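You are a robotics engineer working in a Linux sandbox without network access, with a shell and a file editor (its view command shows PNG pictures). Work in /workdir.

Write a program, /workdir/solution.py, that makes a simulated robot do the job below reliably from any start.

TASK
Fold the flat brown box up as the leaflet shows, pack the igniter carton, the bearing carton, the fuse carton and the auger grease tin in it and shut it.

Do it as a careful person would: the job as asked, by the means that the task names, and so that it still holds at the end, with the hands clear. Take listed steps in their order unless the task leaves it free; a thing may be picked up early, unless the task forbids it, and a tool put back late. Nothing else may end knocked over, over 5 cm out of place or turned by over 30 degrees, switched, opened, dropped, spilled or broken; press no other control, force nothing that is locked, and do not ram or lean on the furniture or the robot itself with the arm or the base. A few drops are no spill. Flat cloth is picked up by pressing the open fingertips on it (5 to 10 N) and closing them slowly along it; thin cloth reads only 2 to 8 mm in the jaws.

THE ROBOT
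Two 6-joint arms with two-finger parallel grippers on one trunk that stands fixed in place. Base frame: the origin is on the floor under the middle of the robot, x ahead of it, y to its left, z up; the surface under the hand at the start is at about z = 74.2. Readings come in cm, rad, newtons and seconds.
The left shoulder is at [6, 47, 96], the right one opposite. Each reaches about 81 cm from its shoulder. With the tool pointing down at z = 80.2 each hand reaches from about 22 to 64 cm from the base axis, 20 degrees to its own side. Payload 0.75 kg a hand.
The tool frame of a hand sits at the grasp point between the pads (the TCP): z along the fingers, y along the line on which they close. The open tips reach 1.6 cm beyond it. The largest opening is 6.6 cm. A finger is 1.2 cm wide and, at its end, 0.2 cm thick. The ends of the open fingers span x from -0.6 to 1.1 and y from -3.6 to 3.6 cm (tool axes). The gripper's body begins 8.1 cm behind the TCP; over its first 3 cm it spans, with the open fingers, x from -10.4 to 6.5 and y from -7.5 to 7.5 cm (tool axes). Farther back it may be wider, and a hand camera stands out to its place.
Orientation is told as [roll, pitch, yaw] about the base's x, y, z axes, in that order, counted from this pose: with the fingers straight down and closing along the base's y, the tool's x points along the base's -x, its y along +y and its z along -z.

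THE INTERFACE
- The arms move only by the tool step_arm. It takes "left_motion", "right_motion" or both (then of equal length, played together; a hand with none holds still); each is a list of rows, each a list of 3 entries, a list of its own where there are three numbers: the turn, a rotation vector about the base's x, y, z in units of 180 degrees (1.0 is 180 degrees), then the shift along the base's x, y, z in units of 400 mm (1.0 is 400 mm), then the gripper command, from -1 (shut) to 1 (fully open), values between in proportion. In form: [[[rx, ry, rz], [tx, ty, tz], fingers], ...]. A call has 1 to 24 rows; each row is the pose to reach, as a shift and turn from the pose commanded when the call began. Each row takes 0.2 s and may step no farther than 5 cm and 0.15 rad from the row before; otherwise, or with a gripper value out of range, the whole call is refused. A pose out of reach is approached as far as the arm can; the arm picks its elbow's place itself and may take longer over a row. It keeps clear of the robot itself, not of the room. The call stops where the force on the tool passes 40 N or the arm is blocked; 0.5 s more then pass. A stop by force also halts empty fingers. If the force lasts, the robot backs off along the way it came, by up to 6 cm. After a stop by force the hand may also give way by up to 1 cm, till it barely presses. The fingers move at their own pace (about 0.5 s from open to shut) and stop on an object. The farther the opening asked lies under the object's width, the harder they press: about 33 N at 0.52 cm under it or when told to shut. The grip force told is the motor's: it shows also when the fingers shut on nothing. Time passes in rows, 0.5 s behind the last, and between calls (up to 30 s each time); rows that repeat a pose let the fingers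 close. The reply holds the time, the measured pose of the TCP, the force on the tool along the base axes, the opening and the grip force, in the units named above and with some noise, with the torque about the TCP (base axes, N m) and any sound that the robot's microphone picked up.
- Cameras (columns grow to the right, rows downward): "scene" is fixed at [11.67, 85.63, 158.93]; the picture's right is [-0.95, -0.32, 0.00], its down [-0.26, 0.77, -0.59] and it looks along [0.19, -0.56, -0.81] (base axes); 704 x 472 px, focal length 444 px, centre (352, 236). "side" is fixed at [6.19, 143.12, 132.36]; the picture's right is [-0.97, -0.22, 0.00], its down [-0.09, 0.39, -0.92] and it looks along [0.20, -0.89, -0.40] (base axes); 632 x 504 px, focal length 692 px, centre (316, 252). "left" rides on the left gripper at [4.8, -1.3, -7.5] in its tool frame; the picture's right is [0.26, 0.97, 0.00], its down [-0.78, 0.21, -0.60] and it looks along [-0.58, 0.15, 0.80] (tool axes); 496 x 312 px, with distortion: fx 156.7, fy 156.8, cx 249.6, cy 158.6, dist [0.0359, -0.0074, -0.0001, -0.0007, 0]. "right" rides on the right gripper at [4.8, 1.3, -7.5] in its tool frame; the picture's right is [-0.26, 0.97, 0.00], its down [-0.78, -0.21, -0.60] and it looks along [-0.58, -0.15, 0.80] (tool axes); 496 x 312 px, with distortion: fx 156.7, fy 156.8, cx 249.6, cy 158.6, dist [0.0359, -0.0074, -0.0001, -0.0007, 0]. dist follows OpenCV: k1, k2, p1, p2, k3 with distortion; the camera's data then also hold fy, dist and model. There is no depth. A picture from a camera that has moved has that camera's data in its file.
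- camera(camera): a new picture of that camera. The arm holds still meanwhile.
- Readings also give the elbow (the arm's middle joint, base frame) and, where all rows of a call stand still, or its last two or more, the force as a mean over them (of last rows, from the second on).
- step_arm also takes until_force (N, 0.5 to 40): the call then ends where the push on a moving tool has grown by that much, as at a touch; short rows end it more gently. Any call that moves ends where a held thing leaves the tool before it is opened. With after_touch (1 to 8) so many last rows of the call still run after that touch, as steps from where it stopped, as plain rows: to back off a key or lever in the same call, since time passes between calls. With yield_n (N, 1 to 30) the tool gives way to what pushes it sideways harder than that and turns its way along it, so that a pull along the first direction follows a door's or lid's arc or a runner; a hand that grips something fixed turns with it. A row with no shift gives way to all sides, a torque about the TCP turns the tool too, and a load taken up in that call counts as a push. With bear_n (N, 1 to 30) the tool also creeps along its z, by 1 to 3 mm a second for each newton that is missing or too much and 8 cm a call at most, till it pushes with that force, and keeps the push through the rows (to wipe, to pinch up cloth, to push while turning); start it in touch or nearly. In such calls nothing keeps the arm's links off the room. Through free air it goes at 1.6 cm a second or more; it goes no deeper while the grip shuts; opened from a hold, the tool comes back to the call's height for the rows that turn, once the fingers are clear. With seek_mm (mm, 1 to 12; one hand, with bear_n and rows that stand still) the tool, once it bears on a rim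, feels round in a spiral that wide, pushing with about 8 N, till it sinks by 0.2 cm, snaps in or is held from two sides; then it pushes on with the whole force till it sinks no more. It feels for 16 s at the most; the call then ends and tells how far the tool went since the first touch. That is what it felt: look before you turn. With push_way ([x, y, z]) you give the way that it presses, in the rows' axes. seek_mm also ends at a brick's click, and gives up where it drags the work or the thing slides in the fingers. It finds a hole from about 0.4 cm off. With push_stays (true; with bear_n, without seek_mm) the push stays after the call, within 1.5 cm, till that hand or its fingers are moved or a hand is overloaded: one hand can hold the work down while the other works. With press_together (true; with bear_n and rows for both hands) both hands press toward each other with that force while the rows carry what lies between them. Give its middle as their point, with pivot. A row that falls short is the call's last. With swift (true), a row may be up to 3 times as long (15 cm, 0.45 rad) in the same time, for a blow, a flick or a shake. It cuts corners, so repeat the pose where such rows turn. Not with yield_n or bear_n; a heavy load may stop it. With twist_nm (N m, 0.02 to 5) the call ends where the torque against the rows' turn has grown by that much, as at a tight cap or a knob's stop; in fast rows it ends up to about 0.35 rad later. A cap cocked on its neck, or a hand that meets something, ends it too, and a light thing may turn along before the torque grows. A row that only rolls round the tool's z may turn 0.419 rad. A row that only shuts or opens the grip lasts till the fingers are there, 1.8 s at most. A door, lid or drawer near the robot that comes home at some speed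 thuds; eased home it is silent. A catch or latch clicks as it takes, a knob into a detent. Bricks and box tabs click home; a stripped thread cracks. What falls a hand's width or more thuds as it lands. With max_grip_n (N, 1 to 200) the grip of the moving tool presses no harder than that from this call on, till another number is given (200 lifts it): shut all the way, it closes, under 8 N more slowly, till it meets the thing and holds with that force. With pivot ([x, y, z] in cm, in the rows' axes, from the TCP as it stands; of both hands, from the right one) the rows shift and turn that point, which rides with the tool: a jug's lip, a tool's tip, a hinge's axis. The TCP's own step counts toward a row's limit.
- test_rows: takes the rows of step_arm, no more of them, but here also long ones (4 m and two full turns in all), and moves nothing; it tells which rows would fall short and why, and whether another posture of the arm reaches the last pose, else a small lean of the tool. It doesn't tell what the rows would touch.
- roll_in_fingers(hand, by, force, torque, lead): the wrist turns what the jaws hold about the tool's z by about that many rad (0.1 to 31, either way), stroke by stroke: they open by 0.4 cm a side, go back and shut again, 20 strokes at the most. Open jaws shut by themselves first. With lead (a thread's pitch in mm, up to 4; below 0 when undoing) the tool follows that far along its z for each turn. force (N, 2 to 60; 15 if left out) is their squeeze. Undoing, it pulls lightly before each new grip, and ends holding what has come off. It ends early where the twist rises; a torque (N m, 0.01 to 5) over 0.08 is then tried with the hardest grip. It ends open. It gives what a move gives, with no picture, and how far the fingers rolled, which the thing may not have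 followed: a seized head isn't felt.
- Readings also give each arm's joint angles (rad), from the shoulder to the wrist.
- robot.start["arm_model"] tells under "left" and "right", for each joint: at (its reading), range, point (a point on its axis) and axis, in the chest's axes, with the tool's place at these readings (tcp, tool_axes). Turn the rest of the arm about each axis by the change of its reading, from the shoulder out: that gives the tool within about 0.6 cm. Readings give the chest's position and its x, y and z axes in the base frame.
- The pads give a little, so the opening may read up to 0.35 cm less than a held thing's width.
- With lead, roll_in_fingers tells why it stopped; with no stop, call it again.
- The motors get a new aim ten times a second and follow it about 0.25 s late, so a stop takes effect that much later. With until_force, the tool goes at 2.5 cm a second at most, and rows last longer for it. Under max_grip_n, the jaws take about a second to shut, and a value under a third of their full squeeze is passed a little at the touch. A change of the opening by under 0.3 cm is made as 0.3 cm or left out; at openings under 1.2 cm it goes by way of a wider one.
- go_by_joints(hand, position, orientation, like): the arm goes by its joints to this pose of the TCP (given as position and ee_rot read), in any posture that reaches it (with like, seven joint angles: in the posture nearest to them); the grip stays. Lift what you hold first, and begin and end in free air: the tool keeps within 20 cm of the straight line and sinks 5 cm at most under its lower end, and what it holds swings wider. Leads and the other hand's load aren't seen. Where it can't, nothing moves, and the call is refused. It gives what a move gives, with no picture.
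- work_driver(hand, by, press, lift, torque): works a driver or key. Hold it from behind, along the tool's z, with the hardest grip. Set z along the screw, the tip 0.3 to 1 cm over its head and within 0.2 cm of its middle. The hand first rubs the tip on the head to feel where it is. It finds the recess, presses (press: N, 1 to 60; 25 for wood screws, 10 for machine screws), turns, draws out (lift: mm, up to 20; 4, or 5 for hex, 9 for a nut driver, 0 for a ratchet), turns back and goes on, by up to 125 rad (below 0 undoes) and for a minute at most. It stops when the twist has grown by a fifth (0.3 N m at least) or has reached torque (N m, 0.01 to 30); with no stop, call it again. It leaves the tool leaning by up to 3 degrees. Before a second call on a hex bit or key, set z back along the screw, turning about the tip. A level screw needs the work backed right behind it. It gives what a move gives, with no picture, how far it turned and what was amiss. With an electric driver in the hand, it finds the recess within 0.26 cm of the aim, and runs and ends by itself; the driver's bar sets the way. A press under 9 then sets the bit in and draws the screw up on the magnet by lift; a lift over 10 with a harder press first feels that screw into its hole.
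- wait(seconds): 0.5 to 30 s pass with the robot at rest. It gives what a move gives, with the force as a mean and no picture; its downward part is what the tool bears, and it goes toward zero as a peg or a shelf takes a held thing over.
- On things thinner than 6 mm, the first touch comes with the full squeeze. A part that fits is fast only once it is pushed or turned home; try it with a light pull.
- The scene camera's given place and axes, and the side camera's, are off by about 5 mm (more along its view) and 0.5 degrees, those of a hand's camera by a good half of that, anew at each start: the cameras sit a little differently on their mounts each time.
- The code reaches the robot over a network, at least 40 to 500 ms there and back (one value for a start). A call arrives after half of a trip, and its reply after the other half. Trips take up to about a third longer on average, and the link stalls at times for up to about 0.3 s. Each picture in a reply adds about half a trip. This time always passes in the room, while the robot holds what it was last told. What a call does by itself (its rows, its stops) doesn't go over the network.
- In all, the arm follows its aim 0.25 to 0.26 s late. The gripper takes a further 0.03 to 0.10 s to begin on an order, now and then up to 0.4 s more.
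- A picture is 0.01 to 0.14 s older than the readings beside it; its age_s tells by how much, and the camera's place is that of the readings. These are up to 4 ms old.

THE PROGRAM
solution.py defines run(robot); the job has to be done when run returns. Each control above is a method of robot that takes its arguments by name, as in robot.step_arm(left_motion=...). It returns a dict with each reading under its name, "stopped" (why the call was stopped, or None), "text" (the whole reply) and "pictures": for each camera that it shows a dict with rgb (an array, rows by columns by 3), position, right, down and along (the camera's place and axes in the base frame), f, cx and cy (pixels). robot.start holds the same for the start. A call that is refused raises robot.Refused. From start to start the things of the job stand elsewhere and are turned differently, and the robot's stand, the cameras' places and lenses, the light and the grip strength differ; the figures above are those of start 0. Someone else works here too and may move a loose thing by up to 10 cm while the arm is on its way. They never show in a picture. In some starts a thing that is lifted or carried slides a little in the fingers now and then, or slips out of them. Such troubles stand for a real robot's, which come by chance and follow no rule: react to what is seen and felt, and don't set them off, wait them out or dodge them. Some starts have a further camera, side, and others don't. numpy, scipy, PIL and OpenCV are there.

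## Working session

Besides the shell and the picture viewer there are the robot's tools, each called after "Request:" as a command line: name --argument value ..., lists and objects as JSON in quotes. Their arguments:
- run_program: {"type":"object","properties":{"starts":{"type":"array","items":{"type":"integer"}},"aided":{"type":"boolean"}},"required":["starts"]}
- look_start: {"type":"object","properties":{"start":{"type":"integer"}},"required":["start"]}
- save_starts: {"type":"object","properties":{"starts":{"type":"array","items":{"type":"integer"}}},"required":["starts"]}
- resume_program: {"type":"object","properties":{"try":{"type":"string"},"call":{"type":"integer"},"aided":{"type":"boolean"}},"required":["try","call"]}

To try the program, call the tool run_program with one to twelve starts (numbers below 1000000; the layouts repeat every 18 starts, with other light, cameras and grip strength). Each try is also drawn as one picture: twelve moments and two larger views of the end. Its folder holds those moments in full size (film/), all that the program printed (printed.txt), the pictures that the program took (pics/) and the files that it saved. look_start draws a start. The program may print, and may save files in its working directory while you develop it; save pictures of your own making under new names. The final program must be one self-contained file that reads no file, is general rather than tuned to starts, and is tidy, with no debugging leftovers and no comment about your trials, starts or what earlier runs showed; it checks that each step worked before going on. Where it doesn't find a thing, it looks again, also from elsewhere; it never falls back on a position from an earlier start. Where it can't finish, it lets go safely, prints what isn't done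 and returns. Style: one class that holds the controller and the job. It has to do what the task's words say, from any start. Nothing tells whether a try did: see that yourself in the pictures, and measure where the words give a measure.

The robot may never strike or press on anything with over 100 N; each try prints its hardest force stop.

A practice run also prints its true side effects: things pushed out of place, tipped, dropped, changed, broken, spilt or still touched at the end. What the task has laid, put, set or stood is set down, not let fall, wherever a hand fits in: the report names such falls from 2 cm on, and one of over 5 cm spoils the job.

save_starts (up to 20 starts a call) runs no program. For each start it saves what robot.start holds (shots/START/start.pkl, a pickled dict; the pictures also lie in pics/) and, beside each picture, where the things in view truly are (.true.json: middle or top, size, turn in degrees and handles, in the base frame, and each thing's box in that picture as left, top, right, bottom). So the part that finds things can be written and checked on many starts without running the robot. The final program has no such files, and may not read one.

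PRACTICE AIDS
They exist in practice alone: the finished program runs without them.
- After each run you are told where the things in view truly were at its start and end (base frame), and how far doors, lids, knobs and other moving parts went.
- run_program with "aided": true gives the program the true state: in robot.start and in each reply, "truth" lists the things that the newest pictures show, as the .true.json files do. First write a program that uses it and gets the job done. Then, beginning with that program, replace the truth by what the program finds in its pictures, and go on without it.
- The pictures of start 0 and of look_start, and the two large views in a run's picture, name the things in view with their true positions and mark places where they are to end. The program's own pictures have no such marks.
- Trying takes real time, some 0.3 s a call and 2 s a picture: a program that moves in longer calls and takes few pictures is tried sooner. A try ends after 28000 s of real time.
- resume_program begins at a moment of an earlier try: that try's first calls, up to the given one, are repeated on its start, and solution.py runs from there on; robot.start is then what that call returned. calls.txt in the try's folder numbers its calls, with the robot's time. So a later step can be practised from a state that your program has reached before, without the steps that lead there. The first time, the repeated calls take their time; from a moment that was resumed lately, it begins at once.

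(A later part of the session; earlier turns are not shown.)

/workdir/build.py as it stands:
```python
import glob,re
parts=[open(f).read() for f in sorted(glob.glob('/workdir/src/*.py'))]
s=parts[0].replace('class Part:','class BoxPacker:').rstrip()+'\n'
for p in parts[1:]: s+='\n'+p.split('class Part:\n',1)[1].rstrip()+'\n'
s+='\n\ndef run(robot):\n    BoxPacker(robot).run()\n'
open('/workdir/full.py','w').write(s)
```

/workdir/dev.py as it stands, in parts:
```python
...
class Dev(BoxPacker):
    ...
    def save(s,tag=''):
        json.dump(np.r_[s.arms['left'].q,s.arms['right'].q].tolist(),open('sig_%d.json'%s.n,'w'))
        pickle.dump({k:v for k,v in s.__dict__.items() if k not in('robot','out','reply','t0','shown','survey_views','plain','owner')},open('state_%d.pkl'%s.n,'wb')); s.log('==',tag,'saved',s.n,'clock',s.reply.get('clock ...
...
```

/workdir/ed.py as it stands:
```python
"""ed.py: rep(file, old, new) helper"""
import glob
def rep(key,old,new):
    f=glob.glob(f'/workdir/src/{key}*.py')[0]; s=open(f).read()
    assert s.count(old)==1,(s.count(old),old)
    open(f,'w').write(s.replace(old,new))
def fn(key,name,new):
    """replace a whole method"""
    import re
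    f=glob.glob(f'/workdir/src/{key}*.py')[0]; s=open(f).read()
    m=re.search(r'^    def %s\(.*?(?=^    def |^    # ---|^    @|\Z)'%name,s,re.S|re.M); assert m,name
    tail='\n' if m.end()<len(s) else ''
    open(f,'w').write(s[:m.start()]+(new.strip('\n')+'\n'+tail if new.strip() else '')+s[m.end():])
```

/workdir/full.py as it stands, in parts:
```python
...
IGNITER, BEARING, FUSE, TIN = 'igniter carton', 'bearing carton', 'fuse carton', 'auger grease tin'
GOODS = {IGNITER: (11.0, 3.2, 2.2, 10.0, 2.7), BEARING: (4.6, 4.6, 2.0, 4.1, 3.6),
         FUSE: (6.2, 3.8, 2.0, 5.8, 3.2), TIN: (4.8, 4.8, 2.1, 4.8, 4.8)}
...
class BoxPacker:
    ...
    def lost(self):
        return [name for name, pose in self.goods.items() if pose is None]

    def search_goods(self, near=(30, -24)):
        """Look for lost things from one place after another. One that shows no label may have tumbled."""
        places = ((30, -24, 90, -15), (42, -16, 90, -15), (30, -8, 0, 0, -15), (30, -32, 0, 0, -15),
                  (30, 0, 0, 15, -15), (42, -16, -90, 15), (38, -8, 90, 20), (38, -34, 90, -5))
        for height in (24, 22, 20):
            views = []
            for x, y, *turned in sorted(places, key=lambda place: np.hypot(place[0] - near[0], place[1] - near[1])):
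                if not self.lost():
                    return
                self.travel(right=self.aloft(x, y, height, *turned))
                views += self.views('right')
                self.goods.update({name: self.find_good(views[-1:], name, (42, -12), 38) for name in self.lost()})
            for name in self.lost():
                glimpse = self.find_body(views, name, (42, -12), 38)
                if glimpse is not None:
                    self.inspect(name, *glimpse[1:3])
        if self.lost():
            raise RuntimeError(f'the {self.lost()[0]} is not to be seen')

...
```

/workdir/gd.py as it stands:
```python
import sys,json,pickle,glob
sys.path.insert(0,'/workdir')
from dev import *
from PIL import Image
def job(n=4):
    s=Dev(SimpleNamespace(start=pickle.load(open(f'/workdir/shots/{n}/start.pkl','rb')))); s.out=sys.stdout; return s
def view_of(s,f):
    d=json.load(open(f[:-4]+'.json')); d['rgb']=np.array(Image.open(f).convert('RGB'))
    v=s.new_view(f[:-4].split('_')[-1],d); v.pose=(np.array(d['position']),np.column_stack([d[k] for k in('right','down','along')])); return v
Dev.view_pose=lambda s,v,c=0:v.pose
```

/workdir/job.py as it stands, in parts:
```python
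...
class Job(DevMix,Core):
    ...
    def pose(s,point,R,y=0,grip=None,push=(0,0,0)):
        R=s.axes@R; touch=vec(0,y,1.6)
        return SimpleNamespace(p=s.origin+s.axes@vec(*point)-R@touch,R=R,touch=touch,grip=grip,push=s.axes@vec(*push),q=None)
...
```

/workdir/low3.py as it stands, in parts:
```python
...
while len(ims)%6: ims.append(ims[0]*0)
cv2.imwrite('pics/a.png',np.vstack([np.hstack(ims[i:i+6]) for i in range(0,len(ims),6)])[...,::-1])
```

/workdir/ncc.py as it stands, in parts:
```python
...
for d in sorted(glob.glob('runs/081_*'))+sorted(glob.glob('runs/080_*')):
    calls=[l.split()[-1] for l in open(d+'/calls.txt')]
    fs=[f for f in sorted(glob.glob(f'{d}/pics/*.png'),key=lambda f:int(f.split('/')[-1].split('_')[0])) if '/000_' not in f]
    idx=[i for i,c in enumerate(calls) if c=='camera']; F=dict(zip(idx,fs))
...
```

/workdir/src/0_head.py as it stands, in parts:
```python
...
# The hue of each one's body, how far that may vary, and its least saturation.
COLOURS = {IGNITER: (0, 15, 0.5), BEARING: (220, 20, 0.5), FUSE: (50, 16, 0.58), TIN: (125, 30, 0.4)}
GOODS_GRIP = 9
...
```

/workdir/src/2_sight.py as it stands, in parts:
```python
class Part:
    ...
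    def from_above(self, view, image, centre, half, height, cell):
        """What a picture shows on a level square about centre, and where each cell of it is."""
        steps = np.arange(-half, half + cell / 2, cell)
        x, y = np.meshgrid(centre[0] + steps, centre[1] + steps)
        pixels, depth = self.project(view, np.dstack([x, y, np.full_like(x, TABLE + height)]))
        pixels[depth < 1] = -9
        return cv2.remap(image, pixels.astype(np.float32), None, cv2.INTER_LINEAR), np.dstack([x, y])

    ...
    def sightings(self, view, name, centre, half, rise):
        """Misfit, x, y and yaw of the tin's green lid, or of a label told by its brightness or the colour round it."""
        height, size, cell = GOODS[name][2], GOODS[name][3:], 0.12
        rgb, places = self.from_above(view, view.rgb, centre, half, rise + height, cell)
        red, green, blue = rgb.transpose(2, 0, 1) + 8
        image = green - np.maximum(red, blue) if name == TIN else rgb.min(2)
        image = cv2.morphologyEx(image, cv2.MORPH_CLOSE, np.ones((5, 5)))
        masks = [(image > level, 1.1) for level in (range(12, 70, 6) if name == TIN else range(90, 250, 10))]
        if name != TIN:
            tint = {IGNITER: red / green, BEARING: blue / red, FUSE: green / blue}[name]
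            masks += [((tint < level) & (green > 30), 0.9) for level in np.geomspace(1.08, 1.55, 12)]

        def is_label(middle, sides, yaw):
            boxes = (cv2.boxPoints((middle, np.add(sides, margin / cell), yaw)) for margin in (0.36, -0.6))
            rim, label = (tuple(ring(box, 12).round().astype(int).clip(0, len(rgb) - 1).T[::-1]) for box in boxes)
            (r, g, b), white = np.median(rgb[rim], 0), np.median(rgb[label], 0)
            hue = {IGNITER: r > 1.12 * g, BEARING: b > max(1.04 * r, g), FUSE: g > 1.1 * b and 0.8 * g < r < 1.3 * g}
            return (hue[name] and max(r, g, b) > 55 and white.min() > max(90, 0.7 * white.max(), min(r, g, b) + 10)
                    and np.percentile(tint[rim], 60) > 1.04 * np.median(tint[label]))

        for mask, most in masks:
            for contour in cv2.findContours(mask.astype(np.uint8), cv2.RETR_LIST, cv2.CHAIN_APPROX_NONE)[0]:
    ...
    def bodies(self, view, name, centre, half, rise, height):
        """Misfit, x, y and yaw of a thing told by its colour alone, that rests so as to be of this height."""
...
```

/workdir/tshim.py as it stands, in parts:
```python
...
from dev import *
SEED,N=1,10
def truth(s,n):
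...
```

```bash
cd /workdir; cat > t.py <<'E'
from gd import *
import re
s=job(); s.table=np.float32([(20,-60),(80,-60),(80,60),(20,60)])
d='runs/089_start127'
calls=[l.split() for l in open(d+'/calls.txt')]
fs=[f for f in sorted(glob.glob(f'{d}/pics/*.png'),key=lambda f:int(f.split('/')[-1].split('_')[0])) if '/000_' not in f]
idx=[int(re.sub(r'\D','',c[0]) or c[1].strip(':')) for c in calls if c[-1]=='camera'][-len(fs):]; F=dict(zip(idx,fs))
ims=[]
for n,c in((705,(29.6,-22.9)),(741,(29.6,-19)),(786,(28.6,-22.7)),(975,(30,-17.5))):
    n=max(k for k in F if k<=n)
    v=view_of(s,F[n]); print(n,F[n][-14:],v.pose[0].round(),np.round(sorted(s.bodies(v,FUSE,c,12,0,2.0))[:3],1).tolist())
    rgb,_=s.from_above(v,v.rgb,c,7,2,.05); h,S,V=cv2.cvtColor(rgb+8,cv2.COLOR_RGB2HSV).transpose(2,0,1)
    print(rgb[140,140],h[140,140],S[140,140])
    ims.append(np.vstack([255*(rgb/255).clip(0,1)**.7,np.dstack([255*((abs(h-50)<16)&(S>.58)&(V>50)),255*S,0*S])]))
Image.fromarray(np.hstack(ims).astype('u1')).save('pics/a.png')
E
python3 t.py
```

```text
705 /763_right.png [ 29. -18. 101.] [[2.0, 26.8, -21.3, 9.5], [9.9, 28.8, -19.3, 180.0]]
[157.13 152.56 109.93] 54.192646 0.28585276
741 /800_right.png [ 31. -19. 101.] [[2.2, 28.1, -17.3, 6.3]]
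[148.1  136.23  83.88] 48.909367 0.41140062
786 /846_right.png [ 28. -18. 101.] [[1.3, 26.0, -21.0, 9.5]]
[155.19 153.03 121.24] 56.184673 0.20802157
975 1039_right.png [ 31. -23. 101.] [[2.2, 28.9, -15.9, 6.0]]
[168.32 140.19  59.15] 44.54024 0.6191386
```

View /workdir/pics/a.png

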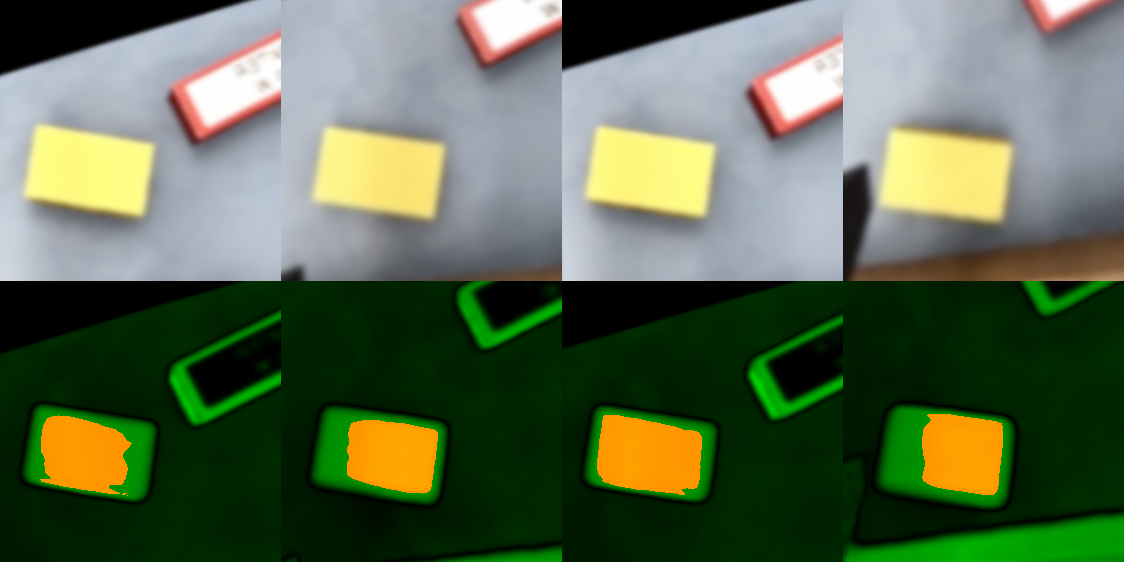

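```bash
cd /workdir; cat > t2.py <<'E'
from gd import *
for k in (127,130,131,132,133,134,135,136,137,138,139,140):
    d=f'runs/083_start{k}'
    fs=sorted(glob.glob(f'{d}/pics/*right.png'))[::4]
    H=0
    for f in fs:
        rgb=cv2.GaussianBlur(np.array(Image.open(f).convert('RGB')).astype('f4'),(0,0),.8)
        h,S,V=cv2.cvtColor(rgb+8,cv2.COLOR_RGB2HSV).transpose(2,0,1)
        H=H+np.histogram(h[(S>.4)&(V>50)],np.arange(20,68,3))[0]
    print(k,len(fs),(H/len(fs)).round().astype(int))
print(np.arange(20,68,3))
E
python3 t2.py
```

```text
127 23 [ 340 2675 6069 3930 7700 3231  112   27   17   14   13   18   22   24    0]
130 24 [  65  302 3391 6849 8017  342   36   27   42  150   35    1    0    0    0]
131 26 [ 157  160  416 4235 6715 2572   20   64   29   34   24   19    1    0    0]
132 25 [  144   738  9082 15534 11687   195   276    64    72   171    25     5     0     0     0]
133 25 [  154   197  3438 10779 13275  3383    60    73    41    88   190     8     0     0     0]
134 24 [  231  1258 11275 13316 14696   929   329    67    94   170     5     0     0     1     0]
135 26 [  158  2613  8620 14843 10139   161   135    77   132   130    25     0     0     0     0]
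136 25 [  212  2095  9914 13210 13518   924    39    18    29    36     7     1     0     0     0]
137 24 [  312   666  9424 18031  7479   177    78    33    26    23    18    14    13     2     0]
138 5 [ 126   49  948 2486 8291 1575   39   37   43  164   40    4    0    0    0]
139 25 [ 235 2577 7041 7154 5109   53  133   50   77   79   11   10   10    0    0]
140 25 [  665  8490  8592 15215  9621    82    46    61    83    63     4     1     3    14    10]
[20 23 26 29 32 35 38 41 44 47 50 53 56 59 62 65]
```

```bash
cd /workdir; python3 - <<'E'
from ed import *
rep('0','FUSE: (50, 16, 0.58)','FUSE: (55, 14, 0.35)')
E
python3 build.py; sed -i 's/abs(h-50)<16)&(S>.58)/abs(h-55)<14)\&(S>.35)/' t.py; python3 t.py; cp tshim.py solution.py
```

```text
705 /763_right.png [ 29. -18. 101.] [[0.2, 27.1, -21.3, 9.5]]
[157.13 152.56 109.93] 54.192646 0.28585276
741 /800_right.png [ 31. -19. 101.] [[0.0, 27.5, -17.3, 9.5]]
[148.1  136.23  83.88] 48.909367 0.41140062
786 /846_right.png [ 28. -18. 101.] [[0.1, 26.0, -21.1, 9.5]]
[155.19 153.03 121.24] 56.184673 0.20802157
975 1039_right.png [ 31. -23. 101.] [[0.1, 28.2, -15.6, 9.5]]
[168.32 140.19  59.15] 44.54024 0.6191386
```

Request:
resume_program --try "083_start127" --call 540 --aided true

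```text
start 127: the program ran to its end; ended at 1609 s after 448 calls; force stops 0; side effects: spare grease was dropped, not set down; auger grease tin was let fall 7 cm into its place; picture: runs/090_start127/film.png
truly, at the start (base frame, cm): flat brown box middle [43.3, 11.5, 74.3], turned 9.0 degrees; igniter carton middle [39.8, -28.2, 75.3], turned 156.0 degrees; flat brown box inside top [43.2, 11.7, 74.5], turned 9.0 degrees; bearing carton middle [59.5, -22.8, 75.2], turned 119.0 degrees; fuse carton middle [44.1, -19.2, 75.2], turned -176.0 degrees; auger grease tin middle [36.7, -40.7, 75.3], turned -98.0 degrees; flat brown box left front ear middle [32.8, -2.1, 74.3], turned to -0.0 degrees (shut 90.0, open 0.0); flat brown box left side middle [30.8, 9.5, 74.3], turned to 0.0 degrees (shut 90.0, open 0.0); flat brown box front wall middle [45.2, 0.1, 74.3], turned to -0.0 degrees (shut 90.0, open 0.0); flat brown box wall top middle [45.6, -2.7, 74.3], turned to -0.0 degrees (shut 90.0, open 0.0); flat brown box inner wall middle [46.1, -5.4, 74.3], turned to 0.0 degrees (shut 90.0, open 0.0); flat brown box left back ear middle [28.9, 20.9, 74.3], turned to 0.0 degrees (shut 90.0, open 0.0); flat brown box back wall middle [41.3, 23.0, 74.3], turned to -0.0 degrees (shut 90.0, open 0.0); flat brown box right front ear middle [57.6, 2.0, 74.3], turned to -0.0 degrees (shut 90.0, open 0.0); flat brown box right side middle [55.7, 13.6, 74.3], turned to 0.0 degrees (shut 90.0, open 0.0); flat brown box right back ear middle [53.8, 25.0, 74.3], turned to 0.0 degrees (shut 90.0, open 0.0)
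truly, at the end (base frame, cm): flat brown box middle [34.1, -3.8, 74.3], turned -3.0 degrees; igniter carton middle [39.8, -28.2, 75.3], turned 156.0 degrees; flat brown box inside top [34.2, -3.6, 74.5], turned -3.0 degrees; bearing carton middle [40.0, -0.1, 75.5], turned -93.0 degrees; fuse carton middle [30.3, -6.6, 75.5], turned 177.0 degrees; auger grease tin middle [30.5, -22.9, 75.3], turned 142.0 degrees; flat brown box lid flap middle [35.4, 23.5, 88.8], turned to 59.0 degrees (shut 90.0, open 0.0); flat brown box wall top middle [33.8, -12.7, 79.3], turned to 79.3 degrees (shut 90.0, open 0.0); flat brown box inner wall middle [33.8, -12.3, 77.0], turned to 99.7 degrees (shut 90.0, open 0.0); flat brown box front wall middle [33.7, -13.0, 76.8], turned to 89.5 degrees (shut 90.0, open 0.0); flat brown box lid middle [35.1, 16.7, 81.7], turned to 8.2 degrees (shut 90.0, open 0.0); flat brown box left lid wing middle [25.5, 16.2, 83.4], turned to 96.2 degrees (shut 90.0, open 0.0); flat brown box left side middle [24.0, -3.4, 76.8], turned to 90.3 degrees (shut 90.0, open 0.0); flat brown box right side middle [44.3, -4.3, 76.8], turned to 89.7 degrees (shut 90.0, open 0.0); flat brown box right lid wing middle [44.5, 15.4, 83.4], turned to 95.1 degrees (shut 90.0, open 0.0); flat brown box left back ear middle [27.2, 5.4, 76.8], turned to 87.6 degrees (shut 90.0, open 0.0)
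truly, parts that move: flat brown box left front ear turns from 90 (shut) to 0 (open) degrees: -0 at the start, -0 to 89.6 on the way, 89.6 at the end; flat brown box left side turns from 90 (shut) to 0 (open) degrees: 0 at the start, 0 to 90.3 on the way, 90.3 at the end; flat brown box front wall turns from 90 (shut) to 0 (open) degrees: -0 at the start, -0 to 89.6 on the way, 89.5 at the end; flat brown box wall top turns from 90 (shut) to 0 (open) degrees: -0 at the start, -0 to 79.7 on the way, 79.3 at the end; flat brown box inner wall turns from 90 (shut) to 0 (open) degrees: 0 at the start, 0 to 100.8 on the way, 99.7 at the end; flat brown box left back ear turns from 90 (shut) to 0 (open) degrees: 0 at the start, 0 to 87.7 on the way, 87.6 at the end; flat brown box back wall turns from 90 (shut) to 0 (open) degrees: -0 at the start, -0 to 28.3 on the way, 27.7 at the end; flat brown box right front ear turns from 90 (shut) to 0 (open) degrees: -0 at the start, -0 to -0 on the way, -0 at the end
```

```bash
cd /workdir; cat runs/090_start127/log.txt | grep -v '^#' | cut -c1-150
```

```text
resume ('083_start127', 540) 0.0
TOSS 576 wall 3 bear [30.6, -19.2, 76.2] uv[ -2.8 -15.5] yaw172 tilt151 n576
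  OK 612 bear [40.0, -0.1, 75.5] uv[5.8 4.2] yaw-93 tilt180 n612 [ 39.75  -0.2  177.4 ] {'bearing carton'}
TOSS 626 wall 8 fuse [31.8, -14.6, 76.1] uv[ -1.8 -10.8] yaw179 tilt90 n626
   >> PULL 645 fuse carton [ 31.71 -14.69 177.61] [[31.8, -14.6, 76.1], 179.0, 90, 645]
   >>   -> 658 [[31.8, -14.6, 76.1], 179.0, 90, 656]
   >> MISS 671 fuse carton z84.5 [ 39.68  -1.73 164.36] None [31.8, -14.6, 76.1]
   >> PULL 690 fuse carton [ 31.7  -16.65 178.15] [[31.8, -14.6, 76.1], 179.0, 90, 656]
   >>   -> 707 [[31.7, -20.1, 75.2], 179.0, 180, 707]
TROUBLE 707 the fuse carton could not be got hold of ['<lambda>:25', 'transfer:1082'] x=34.1 y=-3.8 yaw=-2.65 FW=89.5 WT=79.3 IW=99.7 BW=27.7 L=8.2 LF
  OK 734 fuse [30.3, -6.6, 75.5] uv[-3.5 -2.8] yaw177 tilt180 n734 [ 30.13  -6.7  176.99] {'fuse carton', 'bearing carton'}
TOSS 748 wall 4 auge [30.5, -22.9, 75.3] uv[ -2.6 -19.2] yaw142 tilt180 n748
TROUBLE 799 the auger grease tin is not to be seen ['<lambda>:25', 'transfer:1082', 'line_up:1060'] x=34.1 y=-3.8 yaw=-2.65 FW=89.5 WT=79.3 IW=99.7 BW
TROUBLE 859 the auger grease tin is not to be seen ['<lambda>:25', 'transfer:1082', 'line_up:1060'] x=34.1 y=-3.8 yaw=-2.65 FW=89.5 WT=79.3 IW=99.7 BW
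TROUBLE 919 the auger grease tin is not to be seen ['<lambda>:25', 'transfer:1082', 'line_up:1060'] x=34.1 y=-3.8 yaw=-2.65 FW=89.5 WT=79.3 IW=99.7 BW
TROUBLE 979 the auger grease tin is not to be seen ['<lambda>:25', 'transfer:1082', 'line_up:1060'] x=34.1 y=-3.8 yaw=-2.65 FW=89.5 WT=79.3 IW=99.7 BW
FAILED 988 RuntimeError('packing did not succeed') ['attempt:1769'] auge [30.5, -22.9, 75.3] uv[ -2.7 -19.2] yaw142 tilt180 n988
```

```bash
cd /workdir; cat > t.py <<'E'
from gd import *
import re
s=job(); s.table=np.float32([(20,-60),(80,-60),(80,60),(20,60)])
d='runs/090_start127'
calls=[l.split() for l in open(d+'/calls.txt')]
fs=[f for f in sorted(glob.glob(f'{d}/pics/*.png'),key=lambda f:int(f.split('/')[-1].split('_')[0])) if '/000_' not in f]
idx=[int(re.sub(r'\D','',c[0]) or c[1].strip(':')) for c in calls if c[-1]=='camera'][-len(fs):]; F=dict(zip(idx,fs))
ims=[]
ns=[k for k in F if 748<k<770 and 'right' in F[k]][:6]
for n in ns:
    c=(29,-21.5)
    v=view_of(s,F[n]); print(n,F[n][-14:],v.pose[0].round())
    rgb,_=s.from_above(v,v.rgb,c,6,2,.06); h,S,V=cv2.cvtColor(rgb+8,cv2.COLOR_RGB2HSV).transpose(2,0,1)
    print(rgb[100,100],h[100,100],S[100,100])
    ims.append(np.vstack([rgb.clip(0,255),np.dstack([255*((abs(h-125)<30)&(S>.4)&(V>50)),255*S,0*S])]))
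Image.fromarray(np.hstack(ims).astype('u1')).save('pics/a.png')
E
python3 t.py
```

```text
750 /808_right.png [ 28. -27. 108.]
[254.9  254.94 254.7 ] 68.25634 0.0008966016
752 /810_right.png [ 28. -30. 108.]
[173.24 177.24 176.59] 170.25854 0.021572674
754 /812_right.png [ 36. -38. 107.]
[124.57 126.71 129.32] 212.97978 0.034610517
756 /814_right.png [ 41. -19. 108.]
[254.97 254.83 254.96] 303.54446 0.00054613163
759 /817_right.png [ 44. -14. 109.]
[255.   254.98 254.99] 328.39053 4.757576e-05
761 /819_right.png [ 28.  -7. 109.]
[254.68 254.77 254.59] 90.94759 0.0007133085
```

View /workdir/pics/a.png

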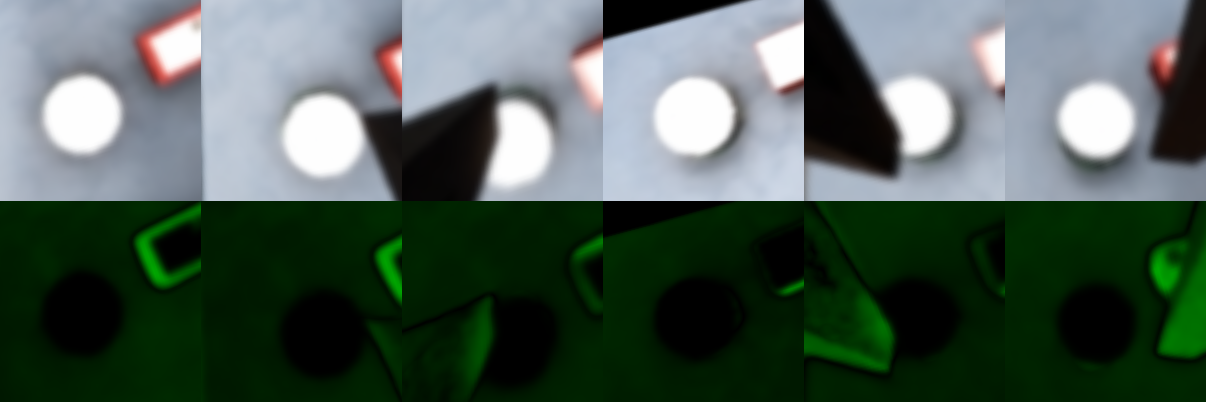

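```bash
cd /workdir; python3 - <<'E'
from ed import *
rep('2','''        """Misfit, x, y and yaw of the tin's green lid, or of a label told by its brightness or the colour round it."""''',
'''        """Misfit, x, y and yaw of the tin's green lid or bright bottom, or of a label with its carton's colour."""''')
rep('2','''        image = cv2.morphologyEx(image, cv2.MORPH_CLOSE, np.ones((5, 5)))
''','''        if name == TIN and name in self.upside_down:
            image = np.maximum(image, cv2.morphologyEx(rgb.min(2), cv2.MORPH_TOPHAT, np.ones((51, 51))) - 20)
        image = cv2.morphologyEx(image, cv2.MORPH_CLOSE, np.ones((5, 5)))
''')
rep('3','''            for name in self.lost():
                glimpse =''','''            self.upside_down |= {TIN} & set(self.lost())
            for name in self.lost():
                glimpse =''')
E
python3 build.py
cat > t2.py <<'E'
from gd import *
s=job(); s.table=np.float32([(20,-60),(80,-60),(80,60),(20,60)])
for f in ('808','810','812','814','817','819'):
    v=view_of(s,f'runs/090_start127/pics/{f}_right.png'); s.upside_down={TIN}
    print(f,np.round(sorted(s.sightings(v,TIN,(42,-12),38,0))[:2],1).tolist())
n=0
for k in (127,130,132,134,136,140):
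  for f in sorted(glob.glob(f'runs/083_start{k}/pics/*right.png'))[::2]:
    v=view_of(s,f); s.upside_down=set(); a=sorted(s.sightings(v,TIN,(42,-12),38,0)); s.upside_down={TIN}; b=sorted(s.sightings(v,TIN,(42,-12),38,0)); n+=1
    if b and (not a or np.hypot(a[0][1]-b[0][1],a[0][2]-b[0][2])>.6): print(f,np.round(a[:1],1),np.round(b[0],1))
print(n)
E
time python3 t2.py
```

```text
808 [[0.1, 27.9, -20.7, 180.0], [0.2, 27.9, -20.7, 180.0]]
810 [[0.1, 30.4, -19.4, 116.6], [0.2, 30.3, -19.5, 90.0]]
812 [[1.1, 37.1, -1.5, 87.5], [1.1, 36.9, -1.5, 180.0]]
814 [[0.5, 28.6, -20.6, 180.0], [0.6, 28.5, -20.5, 135.0]]
817 [[0.8, 39.4, 2.6, 174.6], [0.9, 39.4, 2.5, 174.6]]
819 [[0.2, 73.5, -40.6, 90.0], [0.5, 73.5, -40.6, 90.0]]
runs/083_start127/pics/007_right.png [[  0.3  35.1 -37.6  90. ]] [  0.5  48.6 -20.5  90. ]
runs/083_start127/pics/299_right.png [] [ 0.5 43.8 16.  80.5]
runs/083_start127/pics/368_right.png [[  0.5  34.4 -36.9  90. ]] [  1.1  56.6 -21.3 116.6]
runs/083_start127/pics/432_right.png [[  0.5  34.4 -37.   90. ]] [  0.8  42.5 -12.1  90. ]
runs/083_start127/pics/508_right.png [] [ 0.7 46.9 -7.2  0. ]
runs/083_start130/pics/020_right.png [] [  0.8  35.6 -27.9 103. ]
runs/083_start130/pics/047_right.png [[  0.1  27.2 -26.9  90. ]] [  0.7  37.5 -27.7  14. ]
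runs/083_start130/pics/171_right.png [[  0.3  26.  -26.4  90. ]] [  1.   57.9 -36.6  90. ]
runs/083_start130/pics/246_right.png [] [  0.8  66.2 -38.6  90. ]
runs/083_start130/pics/260_right.png [] [  0.6  30.   23.6 180. ]
runs/083_start130/pics/276_right.png [] [  0.9  61.5 -36.3  90. ]
runs/083_start130/pics/290_right.png [] [  1.1  62.1 -36.4  90. ]
runs/083_start130/pics/310_right.png [] [  1.1  61.7 -36.1  90. ]
runs/083_start130/pics/323_right.png [] [  1.   43.7 -14.1  90. ]
runs/083_start130/pics/497_right.png [[  0.3  26.3 -26.4  90. ]] [  1.   60.5 -40.8  90. ]
runs/083_start130/pics/560_right.png [] [ 0.4 54.9 12.8 99.2]
runs/083_start130/pics/603_right.png [] [  0.5  35.2 -28.7 103.2]
runs/083_start130/pics/635_right.png [[  0.2  26.4 -27.4  90. ]] [  0.4  63.6 -43.3  90. ]
runs/083_start130/pics/643_right.png [] [  0.5  40.3   0.1 174.8]
runs/083_start130/pics/657_right.png [] [  0.7  38.1  -5.9 132.9]
runs/083_start132/pics/108_right.png [] [  1.   77.6  -9.6 180. ]
runs/083_start132/pics/269_right.png [[  0.1  37.2 -23.4  90. ]] [ 0.3 29.9 19.3 90. ]
runs/083_start132/pics/332_right.png [[  0.3  35.5 -22.6 135. ]] [  0.7  43.7 -12.5  90. ]
runs/083_start132/pics/571_right.png [] [  1.1  29.6 -31.1  95.7]
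runs/083_start132/pics/591_right.png [] [  1.1  30.3 -24.1 180. ]
runs/083_start132/pics/618_right.png [] [  1.   27.7 -29.9  98.1]
runs/083_start132/pics/678_right.png [] [  0.8  43.4 -34.9  90. ]
runs/083_start134/pics/000_right.png [] [  0.9  26.3 -11.4  84.8]
runs/083_start134/pics/045_right.png [[ 1.  40.8  1.  63.4]] [ 0.4 20.1 -6.7 98.7]
runs/083_start134/pics/253_right.png [[  0.3  38.4 -31.4 135. ]] [  0.8  30.8 -25.5   4.8]
runs/083_start134/pics/267_right.png [[  0.2  38.9 -31.2  90. ]] [ 1.1 31.5 20.1 90. ]
runs/083_start134/pics/283_right.png [[  0.   38.9 -31.3  90. ]] [ 0.8 31.  15.4 93.3]
runs/083_start134/pics/297_right.png [[  0.2  38.9 -31.3  90. ]] [ 0.8 31.  15.4 94.1]
runs/083_start134/pics/330_right.png [] [ 0.9 40.4 19.  11.3]
runs/083_start134/pics/583_right.png [] [  0.6  45.3  -1.5 180. ]
runs/083_start134/pics/615_right.png [] [  0.7  39.1 -31.5 156. ]
runs/083_start134/pics/631_right.png [] [  0.8  77.3 -18.9 180. ]
runs/083_start136/pics/259_right.png [] [  0.8  77.3   4.  180. ]
runs/083_start136/pics/289_right.png [] [  0.9  30.7  16.6 180. ]
runs/083_start136/pics/309_right.png [] [  1.   77.3   3.9 180. ]
runs/083_start136/pics/322_right.png [] [  0.5  44.1 -13.1  71.6]
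runs/083_start136/pics/348_right.png [] [  0.9  52.    1.3 100.3]
runs/083_start136/pics/377_right.png [] [ 0.9 51.6 20.5  7.8]
runs/083_start136/pics/490_right.png [[  0.2  27.9 -30.2 135. ]] [ 0.8 77.7  5.8 90. ]
runs/083_start136/pics/503_right.png [] [ 0.8 53.6 15.9 90. ]
runs/083_start136/pics/519_right.png [] [ 0.8 53.4 15.6 90. ]
runs/083_start136/pics/538_right.png [] [ 0.7 53.6 14.8 90. ]
runs/083_start136/pics/573_right.png [] [ 1.1 31.3  3.6 73.5]
runs/083_start136/pics/599_right.png [] [  0.8  27.4 -34.7   4.2]
runs/083_start136/pics/637_right.png [] [  0.4  77.5 -45.2 180. ]
runs/083_start140/pics/014_right.png [[  0.3  42.5 -10.   90. ]] [  0.5  62.2   4.8 180. ]
runs/083_start140/pics/063_right.png [] [  0.8  24.5   5.1 162.8]
runs/083_start140/pics/088_right.png [[  0.1  27.2 -26.8  45. ]] [  0.7  27.5 -39.6  92.3]
runs/083_start140/pics/097_right.png [] [  0.9   6.4 -15.4 180. ]
runs/083_start140/pics/133_right.png [[  0.1  27.5 -26.  135. ]] [  0.3  38.4 -25.9  90. ]
runs/083_start140/pics/161_right.png [[  0.1  27.5 -26.  135. ]] [ 0.9 51.5 -1.4 90. ]
runs/083_start140/pics/190_right.png [] [  0.9  58.1   1.  108.4]
runs/083_start140/pics/274_right.png [[  0.3  27.5 -25.9 137.1]] [ 0.5 69.   0.   5.2]
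runs/083_start140/pics/288_right.png [[  0.2  27.3 -25.9  90. ]] [  0.8  46.  -10.2  76. ]
runs/083_start140/pics/349_right.png [[  0.1  27.4 -25.9  45. ]] [ 0.8 29.9 21.2  0. ]
runs/083_start140/pics/389_right.png [[  0.7  27.6 -25.8 135. ]] [  0.5  69.3  -0.1 180. ]
runs/083_start140/pics/446_right.png [] [  0.7  44.6 -12.7 180. ]
runs/083_start140/pics/635_right.png [] [  0.8  26.7 -37.6  90. ]
runs/083_start140/pics/663_right.png [[  0.4  27.5 -26.1  90. ]] [  0.3  39.1  -7.1 104. ]
runs/083_start140/pics/679_right.png [[ 0.3 37.7 -7.7  0. ]] [  0.4  73.5 -23.2  90. ]
288
real	0m21.582s
user	0m20.797s
sys	0m2.532s
```

```bash
cd /workdir; python3 - <<'E'
from ed import *
rep('2','''        if name == TIN and name in self.upside_down:
            image = np.maximum(image, cv2.morphologyEx(rgb.min(2), cv2.MORPH_TOPHAT, np.ones((51, 51))) - 20)
''','')
rep('2','''for level in np.geomspace(1.08, 1.55, 12)]
''','''for level in np.geomspace(1.08, 1.55, 12)]
        elif name in self.upside_down:
            masks += [(rgb.min(2) > level, 0.4) for level in range(150, 250, 10)]
''')
E
python3 build.py; sed -i 's/for k in (127,130,132,134,136,140)/for k in (127,130,131,132,133,134,135,136,137,139,140)/; s/\[::2\]:/[::1]:/' t2.py; time python3 t2.py
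```

```text
808 [[0.1, 27.9, -20.6, 18.4], [0.2, 27.9, -20.6, 135.0]]
810 [[0.1, 30.3, -19.3, 45.0], [0.2, 30.3, -19.3, 45.0]]
812 []
814 [[0.4, 28.4, -20.6, 180.0]]
817 []
819 []
runs/083_start127/pics/669_right.png [] [ 0.3 77.6 23.5 90. ]
runs/083_start131/pics/660_right.png [] [  0.3  18.4 -19.    3.8]
1075
real	3m38.347s
user	3m36.263s
sys	0m10.085s
```

```bash
cd /workdir; sed -i 's/^SEED,N=1,10/SEED,N=3,10/' tshim.py; cp tshim.py solution.py; grep "wings saved" runs/083_start13[03]/log.txt | cut -c1-80; python3 -c "
import sys; sys.path.insert(0,'.')
from dev import *; print(list(GOODS))"
```

```text
runs/083_start130/log.txt:== wings saved 536 clock None real 1159
runs/083_start133/log.txt:== wings saved 584 clock None real 1034
['igniter carton', 'bearing carton', 'fuse carton', 'auger grease tin']
```

Request:
resume_program --try "083_start127" --call 540 --aided true

```text
start 127: the program ran to its end; ended at 1247 s after 267 calls; force stops 0; side effects: spare fuses was dropped, not set down; fuse carton was let fall 5 cm into its place; picture: runs/091_start127/film.png
truly, at the start (base frame, cm): flat brown box middle [43.3, 11.5, 74.3], turned 9.0 degrees; igniter carton middle [39.8, -28.2, 75.3], turned 156.0 degrees; flat brown box inside top [43.2, 11.7, 74.5], turned 9.0 degrees; bearing carton middle [59.5, -22.8, 75.2], turned 119.0 degrees; fuse carton middle [44.1, -19.2, 75.2], turned -176.0 degrees; auger grease tin middle [36.7, -40.7, 75.3], turned -98.0 degrees; flat brown box left front ear middle [32.8, -2.1, 74.3], turned to -0.0 degrees (shut 90.0, open 0.0); flat brown box left side middle [30.8, 9.5, 74.3], turned to 0.0 degrees (shut 90.0, open 0.0); flat brown box front wall middle [45.2, 0.1, 74.3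], turned to -0.0 degrees (shut 90.0, open 0.0); flat brown box wall top middle [45.6, -2.7, 74.3], turned to -0.0 degrees (shut 90.0, open 0.0); flat brown box inner wall middle [46.1, -5.4, 74.3], turned to 0.0 degrees (shut 90.0, open 0.0); flat brown box left back ear middle [28.9, 20.9, 74.3], turned to 0.0 degrees (shut 90.0, open 0.0); flat brown box back wall middle [41.3, 23.0, 74.3], turned to -0.0 degrees (shut 90.0, open 0.0); flat brown box right front ear middle [57.6, 2.0, 74.3], turned to -0.0 degrees (shut 90.0, open 0.0); flat brown box right side middle [55.7, 13.6, 74.3], turned to 0.0 degrees (shut 90.0, open 0.0); flat brown box right back ear middle [53.8, 25.0, 74.3], turned to 0.0 degrees (shut 90.0, open 0.0)
truly, at the end (base frame, cm): flat brown box middle [34.1, -1.2, 74.3], turned -8.0 degrees; igniter carton middle [32.3, 3.9, 75.6], turned 174.0 degrees; flat brown box inside top [34.1, -1.0, 74.5], turned -8.0 degrees; bearing carton middle [41.0, 1.6, 75.5], turned 68.0 degrees; fuse carton middle [38.1, -8.2, 77.6], turned 172.0 degrees; auger grease tin middle [37.7, -4.2, 75.5], turned -118.0 degrees; flat brown box left back ear middle [28.0, 8.7, 76.8], turned to 87.6 degrees (shut 90.0, open 0.0); flat brown box right back ear middle [42.7, 6.6, 76.8], turned to 87.9 degrees (shut 90.0, open 0.0); flat brown box back wall middle [35.7, 10.1, 75.5], turned to 27.2 degrees (shut 90.0, open 0.0); flat brown box wall top middle [32.8, -9.9, 79.3], turned to 79.0 degrees (shut 90.0, open 0.0); flat brown box left side middle [24.0, 0.3, 76.8], turned to 90.1 degrees (shut 90.0, open 0.0); flat brown box lid middle [37.0, 19.2, 81.6], turned to 8.1 degrees (shut 90.0, open 0.0); flat brown box left lid wing middle [27.5, 19.7, 83.3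], turned to 96.1 degrees (shut 90.0, open 0.0); flat brown box right side middle [44.1, -2.6, 76.8], turned to 89.7 degrees (shut 90.0, open 0.0); flat brown box inner wall middle [32.9, -9.6, 77.0], turned to 100.0 degrees (shut 90.0, open 0.0); flat brown box right lid wing middle [46.3, 17.0, 83.3], turned to 95.1 degrees (shut 90.0, open 0.0)
truly, parts that move: flat brown box left front ear turns from 90 (shut) to 0 (open) degrees: -0 at the start, -0 to 89.6 on the way, 89.6 at the end; flat brown box left side turns from 90 (shut) to 0 (open) degrees: 0 at the start, 0 to 90.3 on the way, 90.1 at the end; flat brown box front wall turns from 90 (shut) to 0 (open) degrees: -0 at the start, -0 to 89.6 on the way, 89.5 at the end; flat brown box wall top turns from 90 (shut) to 0 (open) degrees: -0 at the start, -0 to 79.6 on the way, 79 at the end; flat brown box inner wall turns from 90 (shut) to 0 (open) degrees: 0 at the start, 0 to 101.1 on the way, 100 at the end; flat brown box left back ear turns from 90 (shut) to 0 (open) degrees: 0 at the start, 0 to 87.7 on the way, 87.6 at the end; flat brown box back wall turns from 90 (shut) to 0 (open) degrees: -0 at the start, -0 to 28.3 on the way, 27.2 at the end; flat brown box right front ear turns from 90 (shut) to 0 (open) degrees: -0 at the start, -0 to -0 on the way, -0 at the end
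```

```bash
cd /workdir; cat runs/091_start127/log.txt | grep -v '^#' | cut -c1-170
```

```text
resume ('083_start127', 540) 0.0
TOSS 584 box 32 auge [33.3, -7.9, 75.6] uv[-0.7 -3.2] yaw-104 tilt0 n584
  OK 602 auge [37.8, -7.8, 75.6] uv[ 4.  -2.8] yaw-112 tilt0 n602 [37.67 -8.03 90.  ] set()
TOSS 616 table 51 igni [33.8, -29.4, 75.3] uv[  0.9 -24.7] yaw178 tilt0 n616
  OK 634 igni [31.8, -0.1, 75.6] uv[-2.5  4.7] yaw178 tilt0 n634 [ 31.39  -0.21 177.06] set()
TOSS 648 wall 6 bear [34.6, -11.3, 77.6] uv[ 0.8 -6.6] yaw42 tilt68 n648
   >> PULL 667 bearing carton [ 34.51 -12.16   5.57] [[34.6, -11.3, 77.6], 42.0, 68, 667]
   >>   -> 678 [[34.1, -8.5, 76.6], -79.0, 147, 678]
  OK 715 bear [40.7, -1.2, 75.5] uv[6.5 3.9] yaw74 tilt180 n715 [ 40.61  -1.36 163.74] {'bearing carton'}
TOSS 729 wall 3 fuse [38.7, -11.4, 77.7] uv[ 4.9 -6.4] yaw177 tilt55 n729
   >> MISS 739 fuse carton z84.5 [33.58 -0.2   0.  ] None [38.7, -11.4, 77.7]
   >> MISS 749 fuse carton z84.9 [ 33.7   -0.02 180.  ] None [38.7, -11.4, 77.7]
   >> MISS 759 fuse carton z88.1 [ 33.64  -0.2  180.  ] None [38.7, -11.4, 77.7]
   >> MISS 769 fuse carton z82.7 [ 33.76  -0.08 180.  ] None [38.7, -11.4, 77.7]
   >> MISS 779 fuse carton z85.9 [ 33.76  -0.26 180.  ] None [38.7, -11.4, 77.7]
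   >> PULL 787 fuse carton [ 33.76  -0.08 180.  ] [[38.7, -11.4, 77.7], 177.0, 55, 787]
   >>   -> 803 [[38.1, -8.2, 77.6], 172.0, 53, 803]
TROUBLE 803 the fuse carton could not be got hold of ['<lambda>:25', 'transfer:1085'] x=34.1 y=-1.2 yaw=-8.02 FW=89.5 WT=79 IW=100 BW=27.2 L=8.1 LF=59 fS=89.7 fFE=89.6 fB
FAILED 807 RuntimeError('the right hand cannot reach [33.8  3.1 97.8]') ['attempt:1770', 'recover:94', 'recover:1776', 'look:855', 'travel:420', 'move:337', 'plan:311'] f
```

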